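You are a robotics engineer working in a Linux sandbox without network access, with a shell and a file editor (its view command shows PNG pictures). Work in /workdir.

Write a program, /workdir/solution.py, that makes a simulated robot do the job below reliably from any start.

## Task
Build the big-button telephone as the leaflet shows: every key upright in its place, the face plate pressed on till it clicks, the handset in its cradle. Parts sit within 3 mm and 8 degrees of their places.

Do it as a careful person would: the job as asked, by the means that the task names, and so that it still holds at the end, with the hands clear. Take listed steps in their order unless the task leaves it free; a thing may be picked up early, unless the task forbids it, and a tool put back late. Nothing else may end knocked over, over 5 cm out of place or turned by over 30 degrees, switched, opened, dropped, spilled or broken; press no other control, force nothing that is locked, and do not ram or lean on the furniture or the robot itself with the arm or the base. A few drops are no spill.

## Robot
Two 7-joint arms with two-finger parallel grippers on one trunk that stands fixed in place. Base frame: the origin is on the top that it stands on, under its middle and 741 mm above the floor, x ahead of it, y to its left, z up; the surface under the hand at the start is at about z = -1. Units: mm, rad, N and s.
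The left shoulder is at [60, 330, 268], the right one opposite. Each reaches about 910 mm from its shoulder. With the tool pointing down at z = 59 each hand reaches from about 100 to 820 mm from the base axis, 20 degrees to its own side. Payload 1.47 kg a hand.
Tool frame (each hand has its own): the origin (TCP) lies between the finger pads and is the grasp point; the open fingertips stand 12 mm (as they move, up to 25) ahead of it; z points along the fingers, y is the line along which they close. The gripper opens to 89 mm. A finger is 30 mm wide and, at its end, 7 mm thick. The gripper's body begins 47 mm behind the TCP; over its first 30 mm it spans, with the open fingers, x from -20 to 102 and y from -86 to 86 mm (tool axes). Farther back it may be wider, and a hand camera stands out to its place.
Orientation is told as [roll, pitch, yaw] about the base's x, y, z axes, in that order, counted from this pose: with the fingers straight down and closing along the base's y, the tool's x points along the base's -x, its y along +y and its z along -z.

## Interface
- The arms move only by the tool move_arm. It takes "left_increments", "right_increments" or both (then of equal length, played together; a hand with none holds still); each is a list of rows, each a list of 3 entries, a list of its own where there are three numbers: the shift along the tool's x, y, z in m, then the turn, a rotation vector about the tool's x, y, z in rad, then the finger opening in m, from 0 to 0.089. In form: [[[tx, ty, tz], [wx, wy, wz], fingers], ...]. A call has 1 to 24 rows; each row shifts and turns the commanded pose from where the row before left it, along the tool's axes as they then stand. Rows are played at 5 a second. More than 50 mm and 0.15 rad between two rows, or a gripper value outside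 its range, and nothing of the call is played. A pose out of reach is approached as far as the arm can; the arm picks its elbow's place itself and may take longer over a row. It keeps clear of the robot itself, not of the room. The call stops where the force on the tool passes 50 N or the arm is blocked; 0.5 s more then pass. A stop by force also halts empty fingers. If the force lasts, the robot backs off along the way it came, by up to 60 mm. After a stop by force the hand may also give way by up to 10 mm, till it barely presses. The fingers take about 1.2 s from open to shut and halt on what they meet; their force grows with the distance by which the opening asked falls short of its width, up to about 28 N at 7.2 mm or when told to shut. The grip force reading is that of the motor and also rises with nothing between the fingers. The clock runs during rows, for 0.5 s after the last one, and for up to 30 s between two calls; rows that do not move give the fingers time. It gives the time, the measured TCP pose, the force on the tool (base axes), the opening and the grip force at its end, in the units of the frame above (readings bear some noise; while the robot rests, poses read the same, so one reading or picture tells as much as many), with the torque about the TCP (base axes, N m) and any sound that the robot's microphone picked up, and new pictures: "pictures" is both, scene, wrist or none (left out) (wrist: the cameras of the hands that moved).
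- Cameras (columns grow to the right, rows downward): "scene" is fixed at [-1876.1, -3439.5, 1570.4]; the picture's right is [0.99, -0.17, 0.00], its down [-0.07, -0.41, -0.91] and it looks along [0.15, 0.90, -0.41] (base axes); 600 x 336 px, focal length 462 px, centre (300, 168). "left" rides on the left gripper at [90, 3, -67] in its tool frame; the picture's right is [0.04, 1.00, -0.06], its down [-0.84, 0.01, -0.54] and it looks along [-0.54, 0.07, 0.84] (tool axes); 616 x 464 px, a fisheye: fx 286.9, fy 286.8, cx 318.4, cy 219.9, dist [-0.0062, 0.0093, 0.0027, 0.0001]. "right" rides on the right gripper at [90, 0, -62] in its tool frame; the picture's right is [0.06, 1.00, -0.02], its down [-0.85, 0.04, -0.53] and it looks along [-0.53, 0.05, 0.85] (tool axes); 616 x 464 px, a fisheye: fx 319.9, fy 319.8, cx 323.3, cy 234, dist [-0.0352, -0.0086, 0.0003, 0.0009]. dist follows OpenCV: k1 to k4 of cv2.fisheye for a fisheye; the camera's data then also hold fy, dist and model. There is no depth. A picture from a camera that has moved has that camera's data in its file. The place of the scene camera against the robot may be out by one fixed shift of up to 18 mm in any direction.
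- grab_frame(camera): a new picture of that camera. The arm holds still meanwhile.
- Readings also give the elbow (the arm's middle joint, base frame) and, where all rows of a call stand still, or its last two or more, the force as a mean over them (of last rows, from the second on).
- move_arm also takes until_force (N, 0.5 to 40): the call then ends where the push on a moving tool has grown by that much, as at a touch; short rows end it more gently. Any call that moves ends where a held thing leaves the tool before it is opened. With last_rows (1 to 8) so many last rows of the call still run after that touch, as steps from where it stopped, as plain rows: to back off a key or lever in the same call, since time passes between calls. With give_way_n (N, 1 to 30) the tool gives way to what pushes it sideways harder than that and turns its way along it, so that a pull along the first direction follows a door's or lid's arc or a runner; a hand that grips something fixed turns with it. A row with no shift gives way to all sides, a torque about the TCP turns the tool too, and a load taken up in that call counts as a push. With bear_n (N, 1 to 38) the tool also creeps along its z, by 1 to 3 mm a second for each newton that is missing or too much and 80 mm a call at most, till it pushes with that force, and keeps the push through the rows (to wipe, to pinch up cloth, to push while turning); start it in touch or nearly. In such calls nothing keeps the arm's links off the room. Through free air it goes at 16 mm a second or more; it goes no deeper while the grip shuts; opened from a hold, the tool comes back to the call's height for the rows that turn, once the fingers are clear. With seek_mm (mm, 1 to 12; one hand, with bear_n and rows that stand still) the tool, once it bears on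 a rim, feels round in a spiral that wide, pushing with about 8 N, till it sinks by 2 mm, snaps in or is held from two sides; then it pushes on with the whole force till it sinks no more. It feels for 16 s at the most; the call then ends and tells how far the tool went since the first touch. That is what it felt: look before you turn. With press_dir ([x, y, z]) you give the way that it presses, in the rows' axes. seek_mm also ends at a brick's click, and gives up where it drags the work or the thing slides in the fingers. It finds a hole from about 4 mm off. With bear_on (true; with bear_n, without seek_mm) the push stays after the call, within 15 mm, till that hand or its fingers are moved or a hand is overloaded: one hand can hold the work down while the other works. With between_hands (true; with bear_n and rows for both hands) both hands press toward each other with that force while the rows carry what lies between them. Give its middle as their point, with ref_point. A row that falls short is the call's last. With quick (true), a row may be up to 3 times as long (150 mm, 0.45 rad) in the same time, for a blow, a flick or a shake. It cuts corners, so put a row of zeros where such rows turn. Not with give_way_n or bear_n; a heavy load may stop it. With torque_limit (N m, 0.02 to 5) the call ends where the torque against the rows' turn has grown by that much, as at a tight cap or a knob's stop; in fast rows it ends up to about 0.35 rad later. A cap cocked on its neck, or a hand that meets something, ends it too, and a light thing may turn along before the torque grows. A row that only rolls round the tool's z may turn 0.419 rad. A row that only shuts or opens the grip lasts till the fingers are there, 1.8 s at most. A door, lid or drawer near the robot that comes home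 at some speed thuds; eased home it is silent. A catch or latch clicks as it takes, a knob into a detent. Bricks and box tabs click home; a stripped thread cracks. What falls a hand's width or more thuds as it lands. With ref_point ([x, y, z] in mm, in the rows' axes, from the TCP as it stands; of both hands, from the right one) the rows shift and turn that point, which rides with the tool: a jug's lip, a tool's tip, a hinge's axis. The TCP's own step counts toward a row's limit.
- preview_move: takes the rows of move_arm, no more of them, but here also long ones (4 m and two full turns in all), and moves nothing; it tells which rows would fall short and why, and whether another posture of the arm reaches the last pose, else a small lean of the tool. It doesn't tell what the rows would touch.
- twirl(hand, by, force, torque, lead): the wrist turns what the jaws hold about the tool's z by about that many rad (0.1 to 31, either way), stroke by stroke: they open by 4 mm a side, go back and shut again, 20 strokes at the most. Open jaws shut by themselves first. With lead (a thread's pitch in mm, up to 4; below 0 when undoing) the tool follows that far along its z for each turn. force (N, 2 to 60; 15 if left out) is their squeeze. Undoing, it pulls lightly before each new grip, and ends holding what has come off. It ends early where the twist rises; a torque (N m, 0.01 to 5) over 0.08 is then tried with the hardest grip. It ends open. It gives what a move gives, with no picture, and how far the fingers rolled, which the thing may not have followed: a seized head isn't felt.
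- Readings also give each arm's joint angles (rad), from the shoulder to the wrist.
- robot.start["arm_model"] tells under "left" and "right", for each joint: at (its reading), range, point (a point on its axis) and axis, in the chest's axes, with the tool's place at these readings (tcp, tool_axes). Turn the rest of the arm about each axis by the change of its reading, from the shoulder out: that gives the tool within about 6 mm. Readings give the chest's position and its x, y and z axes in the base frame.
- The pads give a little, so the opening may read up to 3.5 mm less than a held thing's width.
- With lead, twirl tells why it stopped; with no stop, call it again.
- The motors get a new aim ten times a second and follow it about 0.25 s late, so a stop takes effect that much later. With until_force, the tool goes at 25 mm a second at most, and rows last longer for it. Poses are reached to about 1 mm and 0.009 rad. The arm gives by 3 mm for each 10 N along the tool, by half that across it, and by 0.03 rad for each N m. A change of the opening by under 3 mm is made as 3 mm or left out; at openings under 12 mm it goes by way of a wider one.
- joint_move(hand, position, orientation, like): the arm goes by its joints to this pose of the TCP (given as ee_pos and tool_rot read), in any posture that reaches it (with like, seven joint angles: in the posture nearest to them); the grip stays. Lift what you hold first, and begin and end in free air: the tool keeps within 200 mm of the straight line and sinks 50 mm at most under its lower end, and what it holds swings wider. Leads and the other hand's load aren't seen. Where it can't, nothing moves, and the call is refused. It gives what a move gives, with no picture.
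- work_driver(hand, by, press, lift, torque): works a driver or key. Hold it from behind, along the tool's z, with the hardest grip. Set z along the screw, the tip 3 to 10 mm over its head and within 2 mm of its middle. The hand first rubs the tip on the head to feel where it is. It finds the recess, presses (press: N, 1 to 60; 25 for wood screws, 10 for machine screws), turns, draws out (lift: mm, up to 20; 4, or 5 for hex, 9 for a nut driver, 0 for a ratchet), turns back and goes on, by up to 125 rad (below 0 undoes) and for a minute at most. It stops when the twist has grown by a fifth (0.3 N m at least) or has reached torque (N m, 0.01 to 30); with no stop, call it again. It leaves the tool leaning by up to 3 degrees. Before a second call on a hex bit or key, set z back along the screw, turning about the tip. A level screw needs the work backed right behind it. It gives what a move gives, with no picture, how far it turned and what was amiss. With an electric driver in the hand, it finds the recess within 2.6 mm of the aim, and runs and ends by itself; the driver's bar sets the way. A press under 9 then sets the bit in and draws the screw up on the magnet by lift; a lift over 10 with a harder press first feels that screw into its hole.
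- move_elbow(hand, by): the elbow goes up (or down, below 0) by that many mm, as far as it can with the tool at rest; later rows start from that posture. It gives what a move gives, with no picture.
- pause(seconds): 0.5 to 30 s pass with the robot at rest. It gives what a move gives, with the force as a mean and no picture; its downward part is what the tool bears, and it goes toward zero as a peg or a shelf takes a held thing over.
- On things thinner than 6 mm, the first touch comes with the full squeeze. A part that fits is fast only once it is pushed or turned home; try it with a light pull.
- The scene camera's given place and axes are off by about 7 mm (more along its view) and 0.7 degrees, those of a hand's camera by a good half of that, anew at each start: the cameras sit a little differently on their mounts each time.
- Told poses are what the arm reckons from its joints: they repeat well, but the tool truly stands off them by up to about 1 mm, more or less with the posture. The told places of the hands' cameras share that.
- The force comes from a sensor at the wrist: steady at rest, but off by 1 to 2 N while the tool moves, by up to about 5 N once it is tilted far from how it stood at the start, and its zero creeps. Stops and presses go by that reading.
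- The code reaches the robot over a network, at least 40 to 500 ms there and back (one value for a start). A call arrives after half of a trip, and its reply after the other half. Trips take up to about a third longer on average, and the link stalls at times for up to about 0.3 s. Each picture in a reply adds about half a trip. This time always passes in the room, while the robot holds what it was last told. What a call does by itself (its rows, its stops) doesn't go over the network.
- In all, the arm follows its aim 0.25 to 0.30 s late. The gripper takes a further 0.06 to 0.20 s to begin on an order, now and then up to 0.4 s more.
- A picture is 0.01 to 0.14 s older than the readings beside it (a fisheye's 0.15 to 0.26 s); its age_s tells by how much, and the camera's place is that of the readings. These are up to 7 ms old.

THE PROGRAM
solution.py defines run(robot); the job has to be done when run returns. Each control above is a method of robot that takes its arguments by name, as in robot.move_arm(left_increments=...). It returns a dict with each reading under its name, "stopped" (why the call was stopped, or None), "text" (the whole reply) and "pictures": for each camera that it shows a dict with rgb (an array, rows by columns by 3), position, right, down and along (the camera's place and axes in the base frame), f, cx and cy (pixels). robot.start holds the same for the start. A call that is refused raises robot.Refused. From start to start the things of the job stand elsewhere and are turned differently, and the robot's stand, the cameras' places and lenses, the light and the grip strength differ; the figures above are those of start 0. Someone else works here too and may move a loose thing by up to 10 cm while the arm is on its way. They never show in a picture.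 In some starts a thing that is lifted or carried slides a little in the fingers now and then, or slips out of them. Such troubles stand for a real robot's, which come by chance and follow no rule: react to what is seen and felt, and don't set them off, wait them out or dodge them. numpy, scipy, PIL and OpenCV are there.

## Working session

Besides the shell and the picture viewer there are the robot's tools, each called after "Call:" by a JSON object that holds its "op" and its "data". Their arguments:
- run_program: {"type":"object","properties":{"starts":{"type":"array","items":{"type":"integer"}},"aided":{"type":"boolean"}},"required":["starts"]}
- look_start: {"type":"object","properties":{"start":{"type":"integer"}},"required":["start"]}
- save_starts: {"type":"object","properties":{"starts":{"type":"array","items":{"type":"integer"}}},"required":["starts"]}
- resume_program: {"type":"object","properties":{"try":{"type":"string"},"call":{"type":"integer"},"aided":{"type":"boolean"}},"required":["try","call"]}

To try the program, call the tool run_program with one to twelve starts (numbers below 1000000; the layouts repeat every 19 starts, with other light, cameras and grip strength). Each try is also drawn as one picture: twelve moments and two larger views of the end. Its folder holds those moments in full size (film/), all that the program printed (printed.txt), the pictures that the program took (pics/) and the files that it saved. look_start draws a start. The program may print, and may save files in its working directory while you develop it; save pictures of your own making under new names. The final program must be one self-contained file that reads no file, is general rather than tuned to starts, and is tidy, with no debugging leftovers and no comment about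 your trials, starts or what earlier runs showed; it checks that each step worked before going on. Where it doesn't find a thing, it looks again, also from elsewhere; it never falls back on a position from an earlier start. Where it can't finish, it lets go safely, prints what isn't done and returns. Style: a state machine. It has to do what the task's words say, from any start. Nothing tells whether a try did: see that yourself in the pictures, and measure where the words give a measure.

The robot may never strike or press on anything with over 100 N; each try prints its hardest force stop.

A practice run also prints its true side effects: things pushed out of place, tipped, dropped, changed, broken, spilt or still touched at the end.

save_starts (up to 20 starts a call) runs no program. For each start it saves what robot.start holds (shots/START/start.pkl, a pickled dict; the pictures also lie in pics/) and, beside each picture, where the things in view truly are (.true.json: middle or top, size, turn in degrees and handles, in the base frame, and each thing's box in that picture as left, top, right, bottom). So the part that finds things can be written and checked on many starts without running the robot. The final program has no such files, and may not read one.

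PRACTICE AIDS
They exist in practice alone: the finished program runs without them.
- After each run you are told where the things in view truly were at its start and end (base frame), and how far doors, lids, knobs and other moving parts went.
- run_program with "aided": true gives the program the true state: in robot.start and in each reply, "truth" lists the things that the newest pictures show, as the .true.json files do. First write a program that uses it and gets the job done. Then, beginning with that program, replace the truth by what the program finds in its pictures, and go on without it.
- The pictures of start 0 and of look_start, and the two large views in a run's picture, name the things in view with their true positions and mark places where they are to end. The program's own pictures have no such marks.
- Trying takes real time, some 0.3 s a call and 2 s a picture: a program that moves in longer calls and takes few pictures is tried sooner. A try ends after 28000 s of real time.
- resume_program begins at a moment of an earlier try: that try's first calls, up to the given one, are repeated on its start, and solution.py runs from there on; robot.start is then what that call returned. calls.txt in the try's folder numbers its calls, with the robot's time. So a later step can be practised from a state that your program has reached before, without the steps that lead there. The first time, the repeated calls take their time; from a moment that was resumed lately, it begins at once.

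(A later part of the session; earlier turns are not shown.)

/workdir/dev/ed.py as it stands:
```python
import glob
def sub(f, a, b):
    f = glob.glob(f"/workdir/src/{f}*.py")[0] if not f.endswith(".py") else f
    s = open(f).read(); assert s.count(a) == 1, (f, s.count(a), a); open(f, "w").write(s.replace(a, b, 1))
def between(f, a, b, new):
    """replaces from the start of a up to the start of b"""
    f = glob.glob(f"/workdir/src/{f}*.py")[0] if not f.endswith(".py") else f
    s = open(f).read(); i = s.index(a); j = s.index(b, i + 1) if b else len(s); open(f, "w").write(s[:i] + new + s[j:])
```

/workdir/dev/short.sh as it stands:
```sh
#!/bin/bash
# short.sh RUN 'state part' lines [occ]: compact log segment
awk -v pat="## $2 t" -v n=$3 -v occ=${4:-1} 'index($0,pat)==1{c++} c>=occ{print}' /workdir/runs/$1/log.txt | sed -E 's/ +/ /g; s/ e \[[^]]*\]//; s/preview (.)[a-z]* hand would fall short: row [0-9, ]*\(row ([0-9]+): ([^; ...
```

```bash
cd /workdir && cat src/70_machine*
```

```text
# --------------------------------------------------------------------------- the state machine

class State(enum.Enum):
    SURVEY = "survey"
    CHOOSE = "choose"
    SEARCH = "search"
    INSPECT = "inspect"
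    LOCATE = "locate"
    PICK = "pick"
    ALIGN = "align"
    INSERT = "insert"
    PRESS = "press"
    CHECK = "check"
    SET_ASIDE = "set_aside"
    REGROUP = "regroup"
    WITHDRAW = "withdraw"
    DONE = "done"


class Builder:
    """Each state is a method that does one step and gives the state that follows."""

    MOST_SETBACKS, MOST_STEPS = 14, 120
    LOOKOUTS = [(270, -90), (430, -60), (430, -310), (260, -320), (120, -150), (120, 130), (430, 180), (270, 400),
                (430, 430), (20, -170), (20, 170), (200, -480)]
    NUDGES = sorted(itertools.product((0.0, 1.4, -1.4), repeat=2), key=norm)

    def __init__(self, robot):
        self.robot = robot
        self.arms = [Arm(robot, "left"), Arm(robot, "right")]
        self.bench = Bench(self.arms)
        self.planner = Planner(self.bench)
        self.arm = self.arms[1]
        self.part = self.grasp = self.close_up = self.target = self.last_seen = self.suspect = None
        self.holding = self.housing_in_doubt = False
        self.setbacks, self.steps, self.visits = (collections.Counter() for _ in range(3))

    def run(self, state=State.SURVEY):
        while state is not State.DONE:
            state = trace_state(self, state)  # DEV
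            if state is State.DONE: break  # DEV
            self.steps[self.part] += 1
            if self.steps[self.part] > self.MOST_STEPS:
                state = State.WITHDRAW
            try:
                state = getattr(self, state.value)()
            except (Setback, self.robot.Refused) as setback:
                state = self.recover(state, setback)

    def recover(self, state, setback):
        print(f"{self.part.name if self.part else 'housing'}, {state.value}: {setback}")
        self.setbacks[self.part] += 1
        if self.holding and self.arm.width < self.grasp.width / 2:
            self.holding = False
            self.part.forget()
        elif self.grasp:
            self.part.failed_grasps.append(self.grasp)
        if isinstance(setback, Missing):
            self.part.misses.append(self.last_seen)
            self.part.forget()
        if state is State.WITHDRAW:
            return State.DONE
        if self.setbacks[self.part] > self.MOST_SETBACKS + self.holding:
            return State.WITHDRAW
        if self.holding:
            return State.ALIGN if state is State.INSERT and self.setbacks[self.part] % 2 else State.SET_ASIDE
        return State.SURVEY if self.part is None else State.INSPECT if state is State.REGROUP else State.REGROUP

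    # ----- moves that the states share

    def travel(self, *targets, **options):
        """Takes the working hand to the first of the targets that there is a way to. Tells whether there was one."""
        opening = max(self.arm.opening, options.get("opening", 0))
        points = self.grasp.points() if self.holding else hand_points(round(opening))
        for target in targets:
            poses = self.planner.route(self.arm, target, points)
            if poses:
                self.follow(poses, **options)
                return True
        return bool(targets) and self.back_out(points) and self.travel(*targets, **options)

    def back_out(self, points):
        """If the hand is cornered, takes it back along the way it came, and tells so."""
        arm, way = self.arm, []
        if not arm.trail or self.planner.route(arm, arm.parking, points):
            return False
        while arm.trail and norm(arm.trail[-1].p[:2] - OPEN_MIDDLE) > 80:
            way.append(self.planner.aloft(arm.trail.pop(), points, CRUISE_HEIGHT - 14))
        self.follow(arm.line(*(pose for pose in way if self.planner.is_free(arm, pose, points, 2.0))))
        trace("backed out", len(way))  # DEV
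        arm.trail.clear()
        return True

    def follow(self, poses, **options):
        """Plays poses that lie in free air."""
        stopped = self.arm.play(poses, **options)
        if self.holding:
            self.last_seen = self.arm.pose(self.grasp.held.p)
        if stopped:
            raise Setback(stopped)
        self.arm.trust_readings()
        self.arm.trail.extend(poses)

    def park(self):
        if not self.travel(self.arm.parking, self.arm.parking.moved((-40, 0, 0))):
            raise Setback("no way to park the hand")

    def use(self, arm):
        """Changes hands. The idle arm turns its shoulder's bulge out of the other's way."""
        if arm is not self.arm:
            self.park()
            self.arm.swivel(TUCKED_SWIVEL)
            self.arm = arm
        if arm.tucked:
            arm.swivel(0.0)

    def look_from(self, arm, poses, opening=WIDE_OPEN):
        """A view from the first of these tool poses that the arm gets to, or None."""
        poses = list(poses)
        if poses:
            self.use(arm)
        return arm.look() if self.travel(*poses, opening=opening, picture=True) else None

    def look_at(self, spot, *offsets, arms=None):
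        """A view of a spot from the first of these offsets that a hand's camera gets to, or None."""
        for arm in arms or sorted(self.arms, key=lambda arm: -arm.outward * spot[1] - 150 * (arm is self.arm)):
            view = self.look_from(arm, sum((self.planner.sights(arm, spot, spot + offset) for offset in offsets), []))
            if view:
                return view
        return None

    def refit_housing(self, view, part_pose):
        """The housing has some play in its brackets. Tells False if a view that should show it does not."""
        housing, blocks = self.bench.housing, self.bench.seated_blocks() + self.part.blocks(part_pose)
        if np.sum(housing.edges_in(view, blocks)[:, 2] >= 0) < 40:
            trace("refit hidden")  # DEV
            return True
        before = housing.pose
        share = housing.refit([view], (2, 2, 0.5, 0.02, 1e-5), (8, 4, 2, 2), blocks=blocks, least_share=0.5)
        trace("refit %.2f" % share, housing.pose, housing.pose.p - before.p, len(housing.edges_in(view, blocks)))  # DEV
        housing.pose, self.housing_in_doubt = housing.pose.at_height(before.p[2]), share < 0.5
        return not self.housing_in_doubt

    def feel_deck(self):
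        """Touches the housing's deck, to make the heights that the camera tells agree with the fingertips."""
        arm, housing = self.arm, self.bench.housing
        spot = housing.spot(Housing.BARE_SPOT).raised(tip_length(0.0))
        poses = [spot @ Pose(R=tool_axes(yaw)) for yaw in (np.pi / 2, -np.pi / 2)]
        poses.sort(key=lambda pose: abs(arm.twist(pose)))
        if not self.travel(*(pose.raised(14) for pose in poses), opening=0.0, settle=3):
            raise Setback("no way to the housing's deck")
        arm.go(arm.aim.raised(-24), step=3.0, until_force=3.0)
        arm.play([], settle=2, bear_n=5.0)
        error = (arm.pose.p[2] - spot.p[2]) * UP
        trace("deck felt", error[2])  # DEV
        self.follow(arm.line(arm.aim.raised(15)))
        if norm(error) > 4:
            raise Setback("the deck is not felt where it was seen")
        housing.pose = housing.pose.moved(error)
        arm.mount_error = arm.mount_error.moved(error @ (arm.pose @ arm.camera_in_tool).R)

    # ----- states

    def survey(self):
        """Finds the housing and the leaflet, learns how each camera sits, and notes the parts in view."""
        bench, stances, overviews, scales = self.bench, self.planner.stances, [], []
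        for arm in self.arms:
            side, shift = arm.outward, 40 * spin(2.4 * self.setbacks[None])[0] * min(self.setbacks[None], 2)
            view = self.look_from(arm, stances(arm, shift + (290.0, 40 + 150 * side, 400.0), (0.2 * side, 0.25)))
            housing = view and Housing.find(view)
            if not housing:
                raise Setback("the housing does not show")
            bench.housing, views = housing, [view]
            for yaw, lean, back, height in ((0.0, 0.5, 0, 150), (1.4, -0.2, 110, 130), (2.8, 0.15, 60, 140)):
                eye = housing.pose.p + spin(side * yaw) @ (-back, 0, height)
                views.append(self.look_from(arm, stances(arm, eye, (side * yaw, lean), (side * (yaw + 0.3), lean))))
            share = housing.refit(list(filter(None, views)), (10, 10, 10, 0.05, 0.05), (30, 20, 12, 8, 4, 2, 2),
                                  mount_leeway=(4, 0.01), least_share=0.55)
            trace("CAL %.2f" % share, housing.pose, "%.4f" % housing.scale, arm.mount_error.p, turn_vector(arm.mount_error.R) * 100)  # DEV
            if share < 0.55 or not all(views):
                raise Setback("the views of the housing do not agree")
            self.feel_deck()
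            overviews.append(view)
            scales.append(housing.scale)
        attitudes = [(housing.pose.yaw + yaw, -0.45) for yaw in (np.pi / 2, 1.3)]
        view = self.look_from(arm, stances(arm, housing.pose((0, 10, 320)), *attitudes))
        if not view:
            raise Setback("no view of the leaflet")
        bench.leaflet, bench.overviews = Leaflet.find(view, housing), overviews
        bench.fixtures.append(bench.leaflet)
        housing.scale = np.mean(scales)
        bench.lay_out()
        for view in overviews[::-1]:
            unseen = [part for part in bench.parts if not part.pose and part not in bench.keys]
            bench.notice(view, unseen, housing.floor)
        return State.CHOOSE

    def choose(self):
        for arm in self.arms:
            arm.clicked = False
        self.part = next((part for part in self.bench.parts if not part.seated), None)
        self.grasp = self.last_seen = None
        return State.INSPECT if self.part else State.WITHDRAW

    def search(self):
        """Looks for the part where it was last seen, then from the lookouts all over the table."""
        bench, part, housing = self.bench, self.part, self.bench.housing
        spots = sorted(self.LOOKOUTS, key=lambda spot: self.visits[spot])
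        if self.last_seen is not None:
            spots = [tuple(self.last_seen[:2])] + sorted(spots, key=lambda spot: norm(self.last_seen[:2] - spot))
        views = []
        for spot in spots:
            view = self.look_at(np.r_[spot, housing.floor] + 30 * spin(2.4 * self.visits[spot])[0], 225 * UP)
            self.visits[spot] += 1
            if not view:
                continue
            views.append(view)
            bench.notice(view, [other for other in bench.parts if not (other.pose or other.seated)], housing.floor)
            for level in bench.levels(view, part):
                if not part.pose:
                    bench.notice(view, [part], level, TILTS)
            if bench.may_be_seated(view, part):
                part.pose = bench.seat(part)
                return State.PRESS
            if part.pose:
                return State.INSPECT
            self.suspect = bench.dark_patch(view, part, spot) if part.handled and part in bench.keys else None
            if self.suspect is not None:
                return State.LOCATE
        if part.ROLLS:
            bench.notice_overturned(views, part)
            if part.pose:
                return State.INSPECT
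        self.setbacks[part] += 2
        part.least_certainty, part.misses = part.least_certainty - 0.06, []
        raise Setback("not found")

    def inspect(self):
        """Looks at the part from close by, with the hand turned as it will take it."""
        part, bench = self.part, self.bench
        if not part.pose:
            return State.SEARCH
        self.last_seen = self.suspect = part.pose(part.size * UP / 2)
        if bench.lies_awry(part):
            return State.LOCATE
        inward, expected = np.r_[OPEN_MIDDLE - part.pose.p[:2], 0.0], part.pose
        offsets = [(170 + part.size.max() / 4) * UP + share * inward for share in (0.0, 0.2, 0.4)]
        for grasp in itertools.islice(self.planner.grasps(part, self.arms, self.arm), 8):
            self.grasp, viewpoints = grasp, () if grasp.rough else self.planner.viewpoints(grasp)
            self.close_up = (self.look_from(grasp.arm, viewpoints, grasp.opening)
                             or self.look_at(expected.p, *offsets, arms=[grasp.arm]))
            if self.close_up:
                break
        else:
            part.forget()
            raise Setback("out of reach")
        part.forget()
        bench.notice(self.close_up, bench.keys, expected.p[2] if part in bench.keys else bench.housing.floor)
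        if part not in bench.keys:
            pose, share = part.settle(expected, self.close_up)
            share -= part.colour_misfit(self.close_up, pose)
            trace("inspect %.2f" % share, pose)  # DEV
            if share > min(0.7, part.least_certainty):
                bench.note(part, part.right_way_round(self.close_up, pose), share)
        if not part.pose:
            raise Missing("not where it was")
        if bench.wants_press(part):
            return State.PRESS
        return State.INSPECT if norm(part.pose.p - expected.p) > 30 or bench.lies_awry(part) else State.PICK

    def locate(self):
        """Finds out how a key lies that has dropped; it may be on its side or on its face."""
        part, bench = self.part, self.bench
        spot = np.r_[self.suspect[:2], bench.housing.pose.p[2]]
        offsets = [spin(swerve) @ offset for offset in ((100, 0, 148), (90, 0, 210)) for swerve in (0.0, 0.7, -0.7)]
        views = list(filter(None, [self.look_at(spot, *offsets @ spin(side)) for side in (2.1, 0.0, -2.1)]))
        for view in views[:1]:
            bench.notice(view, bench.keys, bench.housing.floor)
        part.pose = bench.find_tumbled(views, part, spot) if len(views) > 1 else None
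        if not part.pose:
            part.misses.append(spot)
            return State.SEARCH
        if bench.wants_press(part):
            return State.PRESS
        part.tumbled = bench.lies_awry(part)
        return State.PICK if part.tumbled else State.INSPECT

    def pick(self):
        """Measures the part once more from just above it, and takes it."""
        part, arms = self.part, self.arms if self.part.tumbled else [self.arm]
        for grasp in itertools.islice(self.planner.grasps(part, arms, self.arm), 10):
            self.use(grasp.arm)
            arm, tool = grasp.arm, grasp.tool_for(part.pose)
            way = self.planner.route(arm, tool.raised(part.grip_depth + 14), hand_points(grasp.opening))
            if way and arm.can_follow(way + [tool]):
                break
            part.failed_grasps.append(grasp)
        else:
            raise Setback("no way to take it")
        self.grasp = grasp
        self.follow(way, opening=grasp.opening, settle=3, picture=not part.tumbled)
        if not part.tumbled:
            pose, share = part.measure([self.close_up, arm.look()])
            trace("pick %.2f" % share, pose, trace_error(part, pose))  # DEV
            if share < (0.55 if pose.tilt < MOST_TILT else 0.4):
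                raise Missing("it has moved")
            part.pose, tool = pose, grasp.tool_for(pose)
        trace("grasp lean %.2f width %.1f open %d rough %d left %.2f" % (grasp.lean, grasp.width, grasp.opening, grasp.rough, (grasp.resting_tool @ grasp.held).tilt))  # DEV
        self.follow(arm.line(tool.at_height(max(arm.aim.p[2], tool.p[2] + 12))))
        grasp.free_force = arm.force - part.WEIGHT * UP
        if arm.go(tool, step=8.0, until_force=5.0):
            if arm.pose.p[2] - tool.p[2] > part.grip_depth - 3.5:
                raise Setback("the fingers met something")
            arm.go(arm.aim.raised(1.5))
        self.take_up()
        return State.SET_ASIDE if grasp.rough else State.ALIGN

    def take_up(self):
        """Shuts the fingers and lifts. A part that chatters when it is clamped on its rest is lifted as they shut."""
        part, arm, grasp = self.part, self.arm, self.grasp
        grasp.close_on(part.pose)
        part.handled, part.presses = True, 0
        if part.CHATTERS:
            arm.grip(grasp.width + 3)
            arm.go(arm.aim.raised(6.0), step=1.5, opening=0.0)
        else:
            arm.grip(0.0)
        if abs(arm.width - grasp.width + 0.5) > (0.4 * grasp.width if grasp.rough else 3.0):
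            arm.grip(grasp.opening)
            raise Missing("the fingers did not close on it as they should")
        if grasp.rough:
            grasp.width = arm.width
        self.holding, part.misses = True, []
        self.lift()

    def lift(self, height=13):
        """Lifts the held part; out of the housing bit by bit, since jammed there it would take that along."""
        arm, grasp, start = self.arm, self.grasp, self.arm.aim
        careful = self.bench.housing.block(Housing.BODY).distance(start(grasp.held.p)) < 30
        for rise in range(3 if careful else height, height + 1, 2):
            self.follow(arm.line(start.raised(rise), step=7.0))
            if careful and grasp.is_held_back:
                arm.go(start.raised(rise - 3), step=2.0)
                self.let_go(grasp.opening)
                raise Setback("it is caught in the housing")

    def measure_hold(self, view):
        """Sees how the part sits between the fingers now; it may have slid or swung there."""
        grasp, best = self.grasp, (None, 0.0)
        for held in grasp.slides():
            pose, share = self.part.fit(view.tool @ held, [view], (0.6, 0.3, 2, 0.01, 0.05, 0.01), 6.0, view.tool.R)
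            if share > best[1] + 0.05:
                best = view.tool.inverse() @ pose, share
            if share > 0.8:
                break
        held, share = best
        trace("hold %.2f" % share, "d", held.p - grasp.held.p, "deg", np.degrees(turn_vector(held.R @ grasp.held.R.T)), trace_error(self.part, view.tool @ held)) if held else None  # DEV
        if share < 0.55:
            raise Setback("it does not sit in the fingers as it did")
        grasp.held = held

    def align(self):
        """Carries the part over its seat and measures it against the housing there."""
        part, arm, grasp = self.part, self.arm, self.grasp
        for _, yaw in self.planner.placings(grasp, arm.twist_now()):
            above = self.bench.housing.spot(part.SEAT * (1, 1, 0) + part.HOVER) @ Pose(R=spin(yaw))
            if self.travel(grasp.tool_for(above), picture=True):
                break
        else:
            raise Setback("held so, it cannot be brought to its seat")
        view = arm.look()
        self.measure_hold(view)
        if abs(grasp.lean) > MOST_LEAN:
            return State.SET_ASIDE
        if not self.refit_housing(view, view.tool @ grasp.held):
            raise Setback("the housing is not seen where it was")
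        self.target = grasp.tool_for(self.bench.seat(part) @ Pose(R=spin(yaw)))
        return State.INSERT

    def insert(self):
        """Lowers the part into its seat as far as the fingers have room, trying beside the spot if it meets a rim."""
        part, arm, grasp = self.part, self.arm, self.grasp
        entry, fingers, grasp.free_force = part.scale * part.ENTRY, hand_points(round(grasp.width)), arm.force
        neighbours = self.bench.seated_blocks() if part in self.bench.keys else []
        rest = next(height for height in itertools.count(part.RELEASE, 0.25)
                    if clearance(self.target.raised(height)(fingers), neighbours) > 0)
        if entry - rest < 1.2:
            raise Setback("held too deep to go in beside its neighbours")
        for x, y in self.NUDGES:
            target = self.target.moved(self.bench.housing.pose.R @ (x, y, 0.0))
            if self.lower(target, entry, rest) < max(entry - 2.0, rest + 1.0):
                self.let_go(grasp.width + 3)
                return State.PRESS
            self.lift(5)
        self.lift()
        raise Setback("it does not go in")

    def lower(self, target, entry, rest):
        """Lowers the tool from over `entry` to `rest` above a target, as chamfers guide it. Gives the height reached."""
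        arm = self.arm
        self.follow(arm.line(target.at_height(arm.aim.p[2]), target.raised(entry + 4), step=12.0), settle=1)
        for _ in range(2):
            if arm.correction(target):
                self.follow([arm.correction(target)], settle=1)
        trace("over", (arm.pose @ self.grasp.held).p - (self.target @ self.grasp.held).p, np.degrees(turn_vector(arm.pose.R @ target.R.T)), "entry %.1f rest %.1f" % (entry, rest))  # DEV
        arm.go(arm.aim.at_height(target.p[2] + (rest or -4.0)), step=3.0, until_force=5.0)
        before, height = np.inf, arm.pose.p[2] - target.p[2]
        trace("height %.1f" % height, arm.force)  # DEV
        while max(rest + 1.0, self.part.scale * (self.part.RELEASE + 1.9)) < height < before - 0.25:
            arm.bear(6.0)
            before, height = height, arm.pose.p[2] - target.p[2]
            trace("height after push %.1f" % height, arm.force, arm.pose.p - self.target.p)  # DEV
        arm.ease()
        return height

    def let_go(self, opening):
        """Opens the fingers and draws them off the part. If one is wedged beside it, it is worked loose on the way."""
        arm, grasp = self.arm, self.grasp
        arm.play([], opening=opening, settle=4, give_way_n=1.5)
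        self.holding = self.part.tumbled = False
        self.part.pose = arm.pose @ grasp.held
        start, away = arm.aim, -arm.aim.R[:, 2] if grasp.rough else UP
        for rise in (3, 5, 7, 9):
            self.follow([start.moved(rise * away)])
            if not grasp.is_held_back:
                break
            arm.go(*(arm.aim @ Pose((x, 0.0, 0.0)) for x in (5, -5, 5, -5, 0)), step=3.5)
        self.follow(arm.line(start.moved((self.part.grip_depth + 5) * away), step=8.0))

    def press(self):
        """Pushes the part home with the fingertips, giving way sideways so that it stays straight."""
        part, arm = self.part, self.arm
        spot, opening = part.PRESS
        part.presses += 1
        top = self.bench.seat(part) @ Pose(part.scale * np.array(spot) + tip_length(opening) * UP)
        homes = [top @ Pose(R=tool_axes(grip[0] + flip)) for grip in part.GRIPS for flip in (0.0, np.pi)]
        home = min(homes, key=lambda pose: abs(arm.twist(pose) - arm.twist_now()))
        above = home.raised(part.scale * part.ENTRY + 4)
        if norm(arm.aim.p[:2] - home.p[:2]) < 8 and norm(turn_vector(arm.aim.R @ home.R.T)) < 0.3:
            self.follow(arm.line(above))
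        elif not self.travel(above.raised(12), opening=opening, settle=3):
            raise Setback("no way to press it")
        arm.grip(opening)
        if arm.width > opening + 5:
            arm.grip(arm.width + 4)
            raise Setback("something is between the fingers")
        arm.go(home.raised(-6), step=4.0, until_force=3.0)
        height = self.push_home(home.p[2])
        arm.ease()
        self.follow(arm.line(arm.aim.raised(15)))
        if height < -4:
            raise Missing("the fingers do not meet it")
        if abs(height) > 1.8:
            raise Setback("it is not home")
        return State.CHECK

    def push_home(self, level):
        """Pushes harder step by step till the part rests or clicks. Gives the tool's height over `level`.

        A part that sticks with some way to go is not forced, as it would shoot home with a blow.
        """
        part, arm = self.part, self.arm
        height = arm.pose.p[2] - level
        heights = [height]  # DEV
        for force in (10.0, 18.0, 26.0, 33.0, 38.0):
            if height < -4 or (force > 10 and height > part.ENTRY - 1.5) or (force > 26 and height > 2.8):
                break
            nearly_home = height < 0.8 and not part.CLICKS
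            arm.bear(force - 4 * nearly_home)
            before, height = height, arm.pose.p[2] - level
            heights.append(height)  # DEV
            if arm.clicked if part.CLICKS else height < 1.2 and before - height < 0.6:
                break
        trace("press", np.round(heights, 1), arm.force, arm.clicked)  # DEV
        return height

    def check(self):
        """Sees whether the part sits in its place, with a second look from elsewhere if in doubt."""
        part, bench = self.part, self.bench
        self.follow(self.arm.line(self.arm.aim.at_height(bench.housing.pose.p[2] + 75)), opening=60.0, picture=True)
        for look in (self.arm.look, lambda: self.look_at(bench.seat(part).p, 165 * UP)):
            view = look()
            if view and self.refit_housing(view, bench.seat(part)) and bench.shows_seated(view, part):
                part.seated = True
                return State.CHOOSE
        raise Setback("it is not seen in its place")

    def set_aside(self):
        """Puts the part down on a free spot of the mat, as upright as the hand can turn it, to take it anew."""
        part, arm, grasp = self.part, self.arm, self.grasp
        for tool in itertools.islice(self.planner.resting_places(grasp), 6):
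            if self.travel(tool.raised(22)):
                grasp.free_force = arm.force
                arm.go(tool.raised(-12), step=4.0, until_force=3.0)
                self.let_go(grasp.width + 16)
                if part.pose.tilt < 0.7:
                    upright = Pose(part.pose.p, spin(part.pose.yaw))
                    part.pose = upright.at_height(self.bench.housing.floor + part.LIES_AT)
                return State.REGROUP
        raise Setback("no free spot to put it down")

    def regroup(self):
        """Gets ready for another attempt: eases the arm's posture and, if need be, finds the housing anew."""
        if self.arm.elbow_swing > 0.8:
            self.park()
            self.arm.swivel(0.0)
        view = self.housing_in_doubt and self.look_at(self.bench.housing.pose.p, 280 * UP)
        if view:
            self.bench.find_housing_again(view)
        return State.INSPECT

    def withdraw(self):
        """Tells what is left undone, puts down what the hand still holds, and takes the hand away."""
        for part in self.bench.parts:
            if not part.seated:
                print(f"Not done: the {part.name} is not in its place.")
        if not self.bench.parts:
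            print("Not done: the housing could not be measured, so nothing is built.")
        if self.holding:
            self.arm.go(self.arm.aim.at_height(self.bench.housing.floor), step=5.0, until_force=3.0)
            self.let_go(self.grasp.opening)
        self.park()
        return State.DONE


def run(robot):
    Builder(robot).run()
```

```bash
cd /workdir && PYTHONPATH=dev python3 - <<'E'
from ed import *
sub("70",'"""Lowers the tool from over `entry` to `rest` above a target, as chamfers guide it. Gives the height reached."""','"""Lowers the tool from over `entry` to `rest` above a target, led by chamfers. Gives the height reached."""')
E
cat dev/build.sh; dev/build.sh final; wc solution.py; awk 'length>120' solution.py | head; grep -n -i -E "trace|DEV|truth|open\(|start [0-9]|trial|tried|debug" solution.py | head -20; python3 -m pyflakes solution.py 2>&1 | head; dev/short.sh 041_start6064 "pick key 7" 25
```

```text
#!/bin/bash
# usage: build.sh final | dev [extra files]
cd /workdir
mode=$1; shift
if [ "$mode" = final ]; then
  cat src/*.py | grep -v '# DEV$' > solution.py
else
  cat src/*.py dev/trace.py "$@" > solution.py
fi
python3 -m py_compile solution.py && wc -l solution.py
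2100 solution.py
  2100  12886 110795 solution.py
557:    trials = list(itertools.product(yaws, scales))
558:    best, best_trial = np.full(grid.shape[:2], -1.0, np.float32), np.zeros(grid.shape[:2], int)
559:    for index, (yaw, scale) in enumerate(trials):
567:        best_trial[score > best] = index
570:    found = [(grid[cell], *trials[best_trial[cell]]) for cell in peaks_of(best, count, 12 / spacing)]
1151:        """The best of many trial poses, each bettered by ever smaller random steps. Gives it with its scores."""
python3.13: No module named pyflakes
## pick key 7 t564.9
 mv r t570.7 n7 [480.8 29.3 56.4] rot [ -0.4 -0.3 -91.5] F [-0.5 0.3 -0.2] w 42.5 0.0 q [ 0.5 0.5 0.3 1.9 -0.2 0.8 -0.7] 
 view 55 
 free 0.94 (481.0, 29.5, 3.2) yaw 178.4 tilt 1.3
 pick 0.94 (481.2, 29.5, 3.4) yaw 178.5 tilt 0.0 
 grasp lean 0.00 width 26.9 open 43 rough 0 left 0.00
 mv r t571.8 n1 [480.8 29.4 56.4] rot [ -0.4 -0.3 -91.5] F [-0.4 0.3 -0.2] w 42.5 0.0 q [ 0.5 0.5 0.3 1.9 -0.2 0.8 -0.7] 
 mv r t573.6 n3 [481.4 30.1 39.5] rot [ -0.5 -0.3 -91.5] F [-0.9 -0.1 0.6] w 42.7 0.6 q [ 0.5 0.6 0.3 1.9 -0.2 0.7 -0.7] {'until_force': 5.0} stopped in row 3 (right hand
key 7, pick: the fingers met something
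## regroup key 7 t573.6
## inspect key 7 t573.6
 mv r t577.9 n16 [421. 28.7 77.9] rot [ -0.1 0.3 178.6] F [-0.3 0. -0.1] w 35.5 0.0 q [ 0.7 0.3 0.1 2.1 -0. 0.7 0.8] 
 view 56 
 note key 7 (481.3, 28.9, 4.3) yaw 178.7 tilt 1.4 0.97
## pick key 7 t577.9
 mv r t581.3 n7 [481.7 29. 56.6] rot [ 0.1 -0.9 178.8] F [-0.6 0.3 -0.1] w 35.5 0.0 q [ 0.7 0.5 0. 1.9 -0. 0.8 0.7] 
 view 57 
 free 0.96 (481.4, 29.4, 3.1) yaw 178.4 tilt 1.3
 pick 0.95 (481.5, 29.2, 3.1) yaw 178.8 tilt 0.0 
 grasp lean 0.00 width 19.6 open 36 rough 0 left 0.00
 mv r t582.4 n1 [481.7 29. 56.8] rot [ 0. 0.1 178.8] F [-0.4 0.4 0.2] w 35.5 0.1 q [ 0.7 0.5 0. 1.9 -0. 0.8 0.7] 
 mv r t584.0 n3 [481.5 29.1 34.7] rot [ 0. 0. 178.8] F [-0.2 0.1 0. ] w 35.5 0.0 q [ 0.7 0.5 0. 1.9 -0. 0.7 0.7] {'until_force': 5.0} 
 mv r t585.4 n1 [481.5 29.1 34.9] rot [ 0. 0. 178.8] F [-0.4 0. 0.3] w 19.9 28.0 q [ 0.7 0.5 0. 1.9 -0. 0.7 0.7] 
 mv r t586.5 n2 [481.2 28.8 48.1] rot [ 0. 0.1 178.8] F [-0.1 0.5 -0.4] w 19.9 28.0 q [ 0.7 0.5 0. 1.9 -0. 0.7 0.7] 
## align key 7 t586.5
```

```bash
cd /workdir && sed -n 1,600p solution.py
```

```text
"""Builds the big-button telephone with two arms and their hand cameras.

Lengths are in mm, angles in rad and forces in N. Every part has a frame whose x
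points to the right of the finished telephone, y to its far end and z up.
"""
import collections
import contextlib
import enum
import functools
import heapq
import itertools
import re

import cv2
import numpy as np
from scipy.spatial.transform import Rotation


# --------------------------------------------------------------------------- geometry

UP = np.array([0.0, 0.0, 1.0])
FINGERS_DOWN = np.diag([-1.0, 1.0, -1.0])
norm = np.linalg.norm


def turn(vector):
    return Rotation.from_rotvec(vector).as_matrix()


def turn_vector(matrix):
    return Rotation.from_matrix(matrix).as_rotvec()


def spin(angle):
    c, s = np.cos(angle), np.sin(angle)
    return np.array([[c, -s, 0.0], [s, c, 0.0], [0.0, 0.0, 1.0]])


def wrap(angle):
    return (angle + np.pi) % (2 * np.pi) - np.pi


def lean_and_yaw(matrix):
    """Splits a rotation into a spin about the vertical and the lean that follows it."""
    axis = np.array([-matrix[1, 2], matrix[0, 2], 0.0])
    lean = axis / max(norm(axis), 1e-9) * np.arctan2(norm(axis), matrix[2, 2])
    level = turn(-lean) @ matrix
    return lean, np.arctan2(level[1, 0], level[0, 0])


class Pose:
    """A place p with axes R."""

    def __init__(self, p=(0.0, 0.0, 0.0), R=np.eye(3)):
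        self.p, self.R = np.array(p, float), np.array(R, float)

    def __matmul__(self, other):
        return Pose(self.p + self.R @ other.p, self.R @ other.R)

    def __call__(self, points):
        return np.asarray(points) @ self.R.T + self.p

    def local(self, points):
        return (np.asarray(points) - self.p) @ self.R

    def inverse(self):
        return Pose(-self.p @ self.R, self.R.T)

    def moved(self, shift, rotation=(0.0, 0.0, 0.0)):
        """Shifted, and turned about its own origin, along the outer axes."""
        return Pose(self.p + shift, turn(rotation) @ self.R)

    def raised(self, height):
        return Pose(self.p + height * UP, self.R)

    def at_height(self, z):
        return self.raised(z - self.p[2])

    @property
    def yaw(self):
        return lean_and_yaw(self.R)[1]

    @property
    def tilt(self):
        return np.arccos(np.clip(self.R[2, 2], -1, 1))


class Box:
    """A block that spans from corner `low` to corner `high` in the frame `pose`."""

    def __init__(self, low, high, pose=Pose()):
        low, high = np.array(low, float), np.array(high, float)
        self.pose, self.half = pose @ Pose((low + high) / 2), abs(high - low) / 2

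    def placed(self, pose):
        return Box(-self.half, self.half, pose @ self.pose)

    def distance(self, points):
        """Distance to the surface, below zero inside."""
        excess = abs(self.pose.local(points)) - self.half
        return norm(np.maximum(excess, 0), axis=-1) + np.minimum(excess.max(-1), 0)

    @property
    def corners(self):
        return self.pose(self.half * list(itertools.product((-1, 1), repeat=3)))

    def surface(self, spacing):
        axes = [np.linspace(-h, h, int(np.ceil(2 * h / spacing)) + 1) for h in self.half]
        grid = np.stack(np.meshgrid(*axes), -1).reshape(-1, 3)
        return self.pose(grid[(abs(grid) > self.half - 1e-6).any(1)])

    def entry(self, eye, points, margin=0.0):
        """Where the ray from the eye through each point meets the block, in shares of the point's distance."""
        origin = self.pose.local(eye)
        ray = self.pose.local(points) - origin + 1e-9
        a, b = (-self.half - margin - origin) / ray, (self.half + margin - origin) / ray
        enters, leaves = np.minimum(a, b).max(-1), np.maximum(a, b).min(-1)
        return np.where((enters < leaves) & (leaves > 0), enters, np.inf)

    def hides(self, eye, points, margin=0.0):
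        return self.entry(eye, points, margin) < 1


class Post:
    """An upright cylinder."""

    def __init__(self, centre, radius, bottom, top):
        self.centre, self.radius, self.bottom, self.top = np.array(centre[:2], float), radius, bottom, top

    def distance(self, points):
        aside = norm(points[..., :2] - self.centre, axis=-1) - self.radius
        beyond = np.maximum(self.bottom - points[..., 2], points[..., 2] - self.top)
        return np.hypot(np.maximum(aside, 0), np.maximum(beyond, 0)) + np.minimum(np.maximum(aside, beyond), 0)

    def entry(self, eye, points, margin=0.0):
        """As for the block round it."""
        bounds = Box(np.r_[self.centre - self.radius, self.bottom], np.r_[self.centre + self.radius, self.top])
        return bounds.entry(eye, points, margin)


def clearance(points, obstacles):
    return min((obstacle.distance(points).min() for obstacle in obstacles), default=np.inf)


class Setback(Exception):
    """A step did not work out; the state machine decides how to go on."""


class Missing(Setback):
    """The part is not where it was thought to be."""


# --------------------------------------------------------------------------- arms

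WIDE_OPEN = 89.0
ROWS_A_CALL = 24
TWIST_LIMIT, EASY_TWIST = np.radians(186), np.radians(172)
WRIST_REACH = (150.0, 640.0)
TUCKED_SWIVEL = 2.7
LEANS = (0.0, 0.18, -0.18, 0.35, -0.27, -0.38, 0.5, -0.5, -0.62, 0.75, 1.0)


def tip_length(opening):
    """How far the fingertips stand ahead of the TCP; they swing on 55 mm links."""
    return np.sqrt(55.0 ** 2 - (opening / 2 - 9.0) ** 2) - 30.3


def finger_blocks(opening):
    tip, inner = tip_length(opening), opening / 2
    return [block for side in (1, -1) for block in (
        Box((-15, side * inner, tip - 46), (15, side * (inner + 7), tip)),
        Box((-8, side * inner, tip - 46), (8, side * (inner + 16), tip - 16)))]


def hand_blocks(opening):
    """The finger links, the gripper's body, the wrist and the camera."""
    tip, inner = tip_length(opening), opening / 2
    links = [block for side in (1, -1) for block in (
        Box((-16, side * inner, -50), (18, side * (inner + 26), tip - 32)),
        Box((-16, side * 10, -70), (18, side * (inner / 2 + 64), tip - 52)))]
    return links + [Box((-21, -60, -77), (28, 60, -47)), Box((-32, -60, -150), (32, 60, -77)),
                    Box((-42, -42, -290), (42, 42, -120)), Box((70, -18, -95), (106, 18, -47))]


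@functools.lru_cache(maxsize=None)
def hand_points(opening):
    """Points all over the hand, in the tool's frame."""
    return np.vstack([block.surface(5.0) for block in finger_blocks(opening)]
                     + [block.surface(18.0) for block in hand_blocks(opening)])


def tool_axes(yaw, lean=0.0):
    """Fingers down, leaning about the line along which they close; above zero this lifts the camera."""
    return spin(yaw) @ turn((0.0, lean, 0.0)) @ FINGERS_DOWN


def pinch(point, yaw, lean, width):
    """The tool's pose with the pads over a point and their lowest corner level with it."""
    middle = point + 15 * (np.cos(lean) + abs(np.sin(lean))) * UP
    return Pose(middle, tool_axes(yaw, lean)) @ Pose((0.0, 0.0, 15 - tip_length(width)))


class Arm:
    """One arm: keeps track of its commanded pose and turns poses into rows."""

    def __init__(self, robot, side):
        self.robot, self.side = robot, side
        self.outward = 1 if side == "left" else -1
        self.shoulder = np.add(robot.start["chest position"], robot.start["arm_model"][side]["point"][1])
        self.parking = Pose((480.0, 440.0 * self.outward, 330.0), tool_axes(np.pi))
        self.reply = robot.start
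        self.aim = self.pose
        self.opening = min(self.width + 0.2, WIDE_OPEN)
        self.mount_error = Pose()
        self.clicked = self.tucked = False
        self.trail = collections.deque(maxlen=80)
        self.camera_in_tool = self.pose.inverse() @ View(self).camera

    def reading(self, name):
        return np.array(self.reply[f"{self.side}_{name}"], float)

    @property
    def pose(self):
        axes = Rotation.from_euler("xyz", self.reading("tool_rot")).as_matrix() @ FINGERS_DOWN
        return Pose(self.reading("ee_pos"), axes)

    @property
    def width(self):
        return float(self.reading("gripper_width"))

    @property
    def force(self):
        return self.reading("contact_force")

    def wrist(self, pose):
        return pose((0.0, 0.0, -247.0))

    def heading(self, pose):
        x, y, _ = self.wrist(pose) - self.shoulder
        return np.arctan2(y, x)

    def reach_margin(self, pose):
        """How far the wrist joint is from the nearest and the farthest that it can go."""
        span = pose.R.T @ (self.wrist(pose) - self.shoulder)
        distance = np.hypot(norm(span[:2]) - 76.0, span[2])
        return min(distance - WRIST_REACH[0], WRIST_REACH[1] - distance)

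    def twist(self, pose):
        """The last joint's turn for this pose, 0 with the camera on the side away from the shoulder."""
        return wrap(lean_and_yaw(pose.R @ FINGERS_DOWN)[1] - self.heading(pose) + np.pi)

    def twist_now(self):
        joint = self.outward * self.reading("joint angles")[6]
        return joint + wrap(self.twist(self.aim) - joint)

    def twist_after(self, twist, pose):
        """The twist at `pose`, reached the short way round if the last joint allows it."""
        nearest = twist + wrap(self.twist(pose) - twist)
        return nearest if abs(nearest) <= TWIST_LIMIT else self.twist(pose)

    def rows(self, poses):
        rows = []
        for before, after in zip([self.aim] + poses, poses):
            step = before.inverse() @ after
            rows.append([(step.p / 1000).tolist(), turn_vector(step.R).tolist(), self.opening / 1000])
        return rows

    def can_follow(self, poses):
        """Asks the robot whether the arm would get through these poses, less those that matter least to the way."""
        poses, track = list(poses), np.array([np.r_[pose.p, 50 * pose.R.ravel()] for pose in [self.aim] + poses])
        while len(poses) > ROWS_A_CALL:
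            steps = norm(np.diff(track, axis=0), axis=1)
            least = np.argmin(steps[1:] + steps[:-1] - norm(track[2:] - track[:-2], axis=1))
            track = np.delete(track, least + 1, axis=0)
            del poses[least]
        try:
            reply = self.robot.preview_move(**{f"{self.side}_increments": self.rows(poses)})
        except self.robot.Refused:
            return False
        return "fall short" not in reply["text"]

    def play(self, poses, opening=None, settle=0, picture=False, **options):
        """Goes through the poses, one a row, then rests for `settle` rows. Tells why it stopped, if it did."""
        if opening is not None:
            self.opening = float(np.clip(opening, 0, WIDE_OPEN))
        poses = list(poses) or [self.aim]
        poses += [poses[-1]] * max(settle, 3 * picture)
        while poses:
            now, poses = poses[:ROWS_A_CALL], poses[ROWS_A_CALL:]
            if picture and not poses:
                options["pictures"] = "wrist"
            self.reply = self.robot.move_arm(**{f"{self.side}_increments": self.rows(now)}, **options)
            self.clicked |= bool(re.search("heard:.*(snap|click)", self.reply["text"]))
            short = "out of reach" in self.reply["text"] or norm(self.pose.p - now[-1].p) > 8
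            stopped = self.reply["stopped"] or ("the arm fell short" if short else None)
            if stopped or "bear_n" in options or "give_way_n" in options:
                self.aim = self.pose
                return stopped
            self.aim = now[-1]
        return None

    def trust_readings(self):
        """In free air the commanded pose lies within the arm's resolution of the measured one."""
        pose = self.pose
        shift = np.clip(0.8 * (self.aim.p - pose.p), -0.7, 0.7)
        rotation = np.clip(0.9 * turn_vector(self.aim.R @ pose.R.T), -0.007, 0.007)
        self.aim = pose.moved(shift, rotation)

    def correction(self, target):
        """The aim that takes up what the tool is off a target by more than the arm's resolution, or None."""
        shift, rotation = (target.p - self.pose.p) * (1, 1, 0), turn_vector(target.R @ self.pose.R.T)
        shift, rotation = shift * (abs(shift) > 0.6), rotation * (abs(rotation) > 0.0055)
        return self.aim.moved(shift, rotation) if shift.any() or rotation.any() else None

    def line(self, *targets, step=30.0):
        """Poses along straight lines from the commanded pose through the targets."""
        poses = []
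        for start, end in zip((self.aim,) + targets, targets):
            shift, rotation = end.p - start.p, turn_vector(end.R @ start.R.T)
            count = int(np.ceil(max(norm(shift) / step, norm(rotation) / 0.145) - 1e-4))
            poses += [start.moved(shift * k / count, rotation * k / count) for k in range(1, count + 1)]
        return poses or [self.aim]

    def go(self, *targets, step=30.0, **options):
        return self.play(self.line(*targets, step=step), **options)

    def grip(self, opening):
        self.play([], opening=opening)

    def bear(self, force):
        """Pushes straight down with this force, giving way sideways."""
        self.play([], settle=4, bear_n=force, give_way_n=1.0, press_dir=(-UP @ self.aim.R).tolist())

    def ease(self):
        """Takes a push off step by step; let go at once, the bent arm would spring sideways."""
        for force in (26.0, 18.0, 11.0, 5.0, 1.0):
            if self.force[2] > 1.2 * force + 1.5:
                self.bear(force)

    @property
    def elbow_swing(self):
        return abs(self.reading("joint angles")[2])

    def swivel(self, angle):
        """Takes up, in free air, the posture with the elbow upright and the shoulder's bulge turned by this angle."""
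        heading, twist = self.outward * self.heading(self.aim), self.outward * self.twist(self.aim)
        joints = [float(angle - heading), -0.2, -angle, 1.9, 0.0, 1.4, float(twist)]
        with contextlib.suppress(self.robot.Refused):
            self.reply = self.robot.joint_move(hand=self.side, position=self.reading("ee_pos").tolist(),
                                               orientation=self.reading("tool_rot").tolist(), like=joints)
            self.aim, self.tucked = self.pose, angle > 0

    def look(self):
        """The newest picture of this hand's camera, taken now unless the last move brought one."""
        if self.side not in self.reply["pictures"]:
            self.reply = {**self.reply, "pictures": self.robot.grab_frame(camera=self.side)["pictures"]}
        return View(self)


# --------------------------------------------------------------------------- pictures

class View:
    """One picture of a hand's fisheye camera, with the place that it was taken from."""

    def __init__(self, arm):
        picture = arm.reply["pictures"][arm.side]
        self.arm, self.tool, self.opening = arm, arm.pose, arm.width
        self.rgb = cv2.GaussianBlur(np.asarray(picture["rgb"], np.float32), (0, 0), 0.6)
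        self.focal = np.array([picture["f"], picture.get("fy", picture["f"])])
        self.centre = np.array([picture["cx"], picture["cy"]])
        self.distortion = np.array(picture["dist"])
        axes = np.column_stack([picture["right"], picture["down"], picture["along"]])
        self.told = Pose(picture["position"], Rotation.from_matrix(axes).as_matrix())

    @property
    def camera(self):
        return self.told @ self.arm.mount_error

    def project(self, points, camera=None):
        local = (camera or self.camera).local(points)
        aside = norm(local[..., :2], axis=-1) + 1e-9
        angle = np.arctan2(aside, local[..., 2])
        bent = angle * np.polyval(np.r_[self.distortion[::-1], 1.0], np.minimum(angle, 1.3) ** 2)
        return self.centre + self.focal * local[..., :2] * (bent / aside)[..., None]

    def sees(self, points, blocks=()):
        """Tells for each point whether it is in the picture and hidden by neither the hand nor the blocks."""
        pixels, eye = self.project(points), self.camera.p
        seen = ((pixels > 3) & (pixels < np.array(self.rgb.shape[1::-1]) - 4)).all(-1)
        seen &= norm(pixels - self.centre, axis=-1) < 0.48 * self.rgb.shape[1]
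        rays = self.tool.local(points) - self.tool.local(eye)
        near_hand = seen & (rays[..., 0] < -0.55 * rays[..., 2])
        hand = [block.placed(self.tool) for block in finger_blocks(self.opening) + hand_blocks(self.opening)[:-3]]
        seen[near_hand] = ~np.any([block.hides(eye, points[near_hand], 1.0) for block in hand], axis=0)
        for block in blocks:
            seen &= ~block.hides(eye, points)
        return seen

    def sample(self, pixels):
        pixels = pixels.astype(np.float32)
        return cv2.remap(self.rgb, pixels[..., 0], pixels[..., 1], cv2.INTER_CUBIC, borderMode=cv2.BORDER_REPLICATE)

    def colours(self, points):
        points = np.asarray(points, float)
        return self.sample(self.project(points.reshape(-1, *points.shape[-2:]))).reshape(points.shape)

    def grid_on(self, plane, spacing):
        """Points in a frame's xy plane, as far round the camera as it sees them steeply enough."""
        x, y, height = plane.local(self.camera.p)
        return plane_grid(plane @ Pose((x, y, 0)), 1.15 * height, 1.15 * height, spacing)

    def pixels_per_mm(self, point):
        return self.focal[0] / norm(point - self.camera.p)


def plane_grid(pose, half_x, half_y, spacing):
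    """Points in the xy plane of a frame; rows run along its y, columns along its x."""
    x, y = np.meshgrid(*(spacing * np.arange(-round(half / spacing), round(half / spacing) + 1)
                         for half in (half_x, half_y)))
    return pose(np.stack([x, y, np.zeros_like(x)], -1))


# An edge model has a row for each sample: its point, its tangent, a direction across the
# edge, and the change of colour that is expected in that direction (zero for any change).
LIGHTER = np.ones(3) / 3
DARKER = -LIGHTER
LESS_GREEN = np.array([0.3, -0.8, 0.5])
LESS_YELLOW = np.array([0.15, -1.2, 1.05])
LESS_BLUE = np.array([0.0, 0.5, -0.8])
ANY_CHANGE = np.zeros(3)


def straight_edge(start, end, across, change, spacing, margin=2.5):
    start, end = np.array(start, float), np.array(end, float)
    length = norm(end - start)
    tangent = (end - start) / length
    along = np.linspace(margin, length - margin, max(3, round(length / spacing)))
    return np.hstack([start + along[:, None] * tangent, np.tile(np.r_[tangent, across, change], (len(along), 1))])


def rectangle_edges(centre, size, change, spacing=5.0):
    """A level rectangle; the change of colour is counted outward."""
    half, sides = np.array([size[0] / 2, size[1] / 2, 0]), []
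    for quarter in range(4):
        outward, along, _ = spin(quarter * np.pi / 2).T
        middle = centre + outward * half
        sides.append(straight_edge(middle - along * half, middle + along * half, outward, change, spacing))
    return np.vstack(sides)


def circle_edges(centre, radius, change, count=32):
    angles = np.arange(count) * 2 * np.pi / count
    outward = np.column_stack([np.cos(angles), np.sin(angles), np.zeros(count)])
    return np.hstack([centre + radius * outward, np.cross(UP, outward), outward, np.tile(change, (count, 1))])


def outline_edges(corners, rounding, eye, change, spacing):
    """The outline, seen from `eye`, of a convex body that reaches `rounding` beyond its corners."""
    rays = corners - eye
    forward = rays.mean(0)
    flat = rays @ np.linalg.svd(forward[None])[2][1:].T * norm(forward) / (rays @ forward)[:, None]
    hull, edges = corners[cv2.convexHull(flat.astype(np.float32), returnPoints=False).ravel()], []
    for start, end in zip(hull, np.roll(hull, 1, axis=0)):
        outward = np.cross(end - start, start - eye)
        outward *= -np.sign(outward @ forward) / norm(outward)
        edges.append(straight_edge(start + rounding * outward, end + rounding * outward, outward, change, spacing, 1.5))
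    return np.vstack(edges)


def placed_edges(edges, pose, scale=1.0):
    return np.hstack([pose(scale * edges[:, :3]), edges[:, 3:6] @ pose.R.T, edges[:, 6:9] @ pose.R.T, edges[:, 9:]])


class EdgeMatch:
    """For each sample of an edge model, the likeliest edge within `radius` pixels in a view."""

    def __init__(self, view, camera, edges, radius):
        pixels = view.project(edges[:, :3], camera)
        tangent = view.project(edges[:, :3] + 0.1 * edges[:, 3:6], camera) - pixels
        across = view.project(edges[:, :3] + 0.1 * edges[:, 6:9], camera) - pixels
        tangent /= norm(tangent, axis=1, keepdims=True) + 1e-12
        self.normal = tangent[:, ::-1] * (-1, 1)
        self.normal *= np.where((self.normal * across).sum(1, keepdims=True) < 0, -1, 1)

        offsets = np.arange(-radius - 1, radius + 1.1, 0.5)
        spots = pixels[:, None] + offsets[:, None] * self.normal[:, None]
        profile = sum(view.sample(spots + k * tangent[:, None]) for k in (-1.2, 0, 1.2)) / 3
        slope = profile[:, 2:] - profile[:, :-2]
        strength = np.where(edges[:, 9:].any(1, keepdims=True), (slope * edges[:, None, 9:]).sum(2),
                            norm(slope, axis=2) / np.sqrt(3) - 0.7)
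        before, here, after, offsets = strength[:, :-2], strength[:, 1:-1], strength[:, 2:], offsets[2:-2]
        peaks = (here > 1.5) & (here >= before) & (here >= after)
        best = np.arange(len(edges)), np.argmax(peaks * here * np.exp(-(offsets / radius) ** 2), 1)
        bend = np.minimum(before[best] - 2 * here[best] + after[best], -1e-6)
        offset = offsets[best[1]] + np.clip(0.25 * (before[best] - after[best]) / bend, -0.5, 0.5)
        self.view, self.found, self.pixels = view, peaks[best], pixels + offset[:, None] * self.normal

    def errors(self, camera, points):
        return ((self.view.project(points, camera) - self.pixels) * self.normal).sum(1)[self.found]


def fit_edges(views, models, arrange, leeway, radii):
    """Finds the unknowns that lay an edge model for each view onto the edges in its picture.

    `arrange(unknowns)` gives the model's pose and scale and each view's camera. `leeway` tells how
    far each unknown may be from zero. Gives the unknowns and each view's share of samples that fit.
    """
    leeway = np.asarray(leeway, float)
    unknowns = np.zeros(len(leeway))

    def errors(values):
        pose, scale, cameras = arrange(values * leeway)
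        return [match.errors(camera, pose(scale * model[:, :3]))
                for match, camera, model in zip(matches, cameras, models)]

    for radius in radii:
        pose, scale, cameras = arrange(unknowns * leeway)
        matches = [EdgeMatch(view, camera, placed_edges(model, pose, scale), radius)
                   for view, camera, model in zip(views, cameras, models)]
        error = np.concatenate(errors(unknowns))
        slopes = np.column_stack([(np.concatenate(errors(unknowns + 1e-3 * unit)) - error) / 1e-3
                                  for unit in np.eye(len(leeway))])
        step = np.zeros(len(leeway))
        for tolerance in np.maximum(radius / np.arange(1.0, 6.0), 0.7):
            weights = 1 / (1 + ((error + slopes @ step) / tolerance) ** 2) ** 2
            step = -np.linalg.solve(slopes.T * weights @ slopes + np.eye(len(leeway)),
                                    slopes.T @ (weights * error) + unknowns)
        unknowns += step
    shares = [np.sum(abs(error) < max(0.9, 0.4 * view.pixels_per_mm(pose.p))) / len(model)
              for view, error, model in zip(views, errors(unknowns), models)]
    return unknowns * leeway, shares


def disc(diameter):
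    return cv2.getStructuringElement(cv2.MORPH_ELLIPSE, (diameter, diameter))


def peaks_of(scores, count, apart):
    """The cells with the highest scores that lie so many cells apart."""
    scores, cells = scores.astype(np.float32), []
    for _ in range(count):
        row, column = np.unravel_index(scores.argmax(), scores.shape)
        cells.append((row, column))
        cv2.circle(scores, (int(column), int(row)), round(apart), -1.0, -1)
    return cells


def find_outlines(view, edges, plane, yaws, spacing, count, scales=(1.0,)):
    """Searches a view for a flat edge model that lies in a frame's xy plane. Gives the likeliest (pose, scale)."""
    grid = view.grid_on(plane, spacing)
    picture = cv2.GaussianBlur(np.log(np.maximum(view.colours(grid), 0) + 25), (0, 0), 0.7)
    dx, dy = cv2.Sobel(picture, -1, 1, 0, scale=1 / 8), cv2.Sobel(picture, -1, 0, 1, scale=1 / 8)
    weight = view.sees(grid) / ((dx * dx + dy * dy).sum(2) + 0.003)
    fields = [cv2.GaussianBlur((field.sum(2) * weight).astype(np.float32), (0, 0), 0.7)
              for field in (dx * dx - dy * dy, 2 * dx * dy)]

    trials = list(itertools.product(yaws, scales))
    best, best_trial = np.full(grid.shape[:2], -1.0, np.float32), np.zeros(grid.shape[:2], int)
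    for index, (yaw, scale) in enumerate(trials):
        model = placed_edges(edges, Pose(R=spin(yaw)), scale / spacing)
        cells = model[:, :2].round().astype(int)
        half, angles, score = abs(cells).max(), 2 * np.arctan2(model[:, 7], model[:, 6]), 0
        for field, values in zip(fields, (np.cos(angles), np.sin(angles))):
            kernel = np.zeros((2 * half + 1, 2 * half + 1), np.float32)
            np.add.at(kernel, (cells[:, 1] + half, cells[:, 0] + half), values / len(model))
            score = score + cv2.filter2D(field, -1, kernel, borderType=cv2.BORDER_CONSTANT)
        best_trial[score > best] = index
        best = np.maximum(best, score)

    found = [(grid[cell], *trials[best_trial[cell]]) for cell in peaks_of(best, count, 12 / spacing)]
    return [(Pose(point, plane.R @ spin(yaw)), scale) for point, yaw, scale in found]


# --------------------------------------------------------------------------- the housing

class Housing:
    """The telephone's base. Its frame lies in the middle of its deck; sizes are for scale 1."""

    SIZE = np.array([202.0, 188.0, 21.0])
    KEYPAD, KEY_PITCH = np.array([33.7, -33.5, 0.0]), np.array([32.0, 25.0])
    BOARD_POCKET, SPEAKER_RING = np.array([33.7, 54.9, 0.0]), np.array([-67.2, 0.1, 0.0])
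    BARE_SPOT = (-29.0, -10.0, 0.0)
    BODY = (-101, -94, -21), (101, 94, 0)
    BRACKETS = [((78 * x, 71 * y, -21), (110 * x, 103 * y, -12)) for x in (-1, 1) for y in (-1, 1)]
    SOLIDS = [((-101, -94, -21), (101, 94, -8)), ((-42, -94, -21), (101, 27, 0)), ((-101, -39, -21), (0, 39, 0))]
    MAT = (-389, -134, -27), (456, 193, -21)
    OVER_THE_MAT = (-389, -134, -900), (456, 193, 900)
    EDGES = np.vstack([
        rectangle_edges(KEYPAD, KEY_PITCH * (3, 4), LIGHTER),
        rectangle_edges(BOARD_POCKET, (107.4, 53.6), LIGHTER),
        rectangle_edges(SPEAKER_RING + (0, 64.4, 0), (47.9, 48.9), LIGHTER, 4.0),
        rectangle_edges(SPEAKER_RING - (0, 64.4, 0), (47.9, 48.9), LIGHTER, 4.0),
        circle_edges(SPEAKER_RING + 3.8 * UP, 17.6, LIGHTER, 20),
        circle_edges(SPEAKER_RING + 3.8 * UP, 20.15, DARKER, 20),
        rectangle_edges(-1.5 * UP, (200.6, 187.4), DARKER, 10.0)])

    def __init__(self, pose, scale):
        self.pose, self.scale = pose, scale

    @classmethod
```

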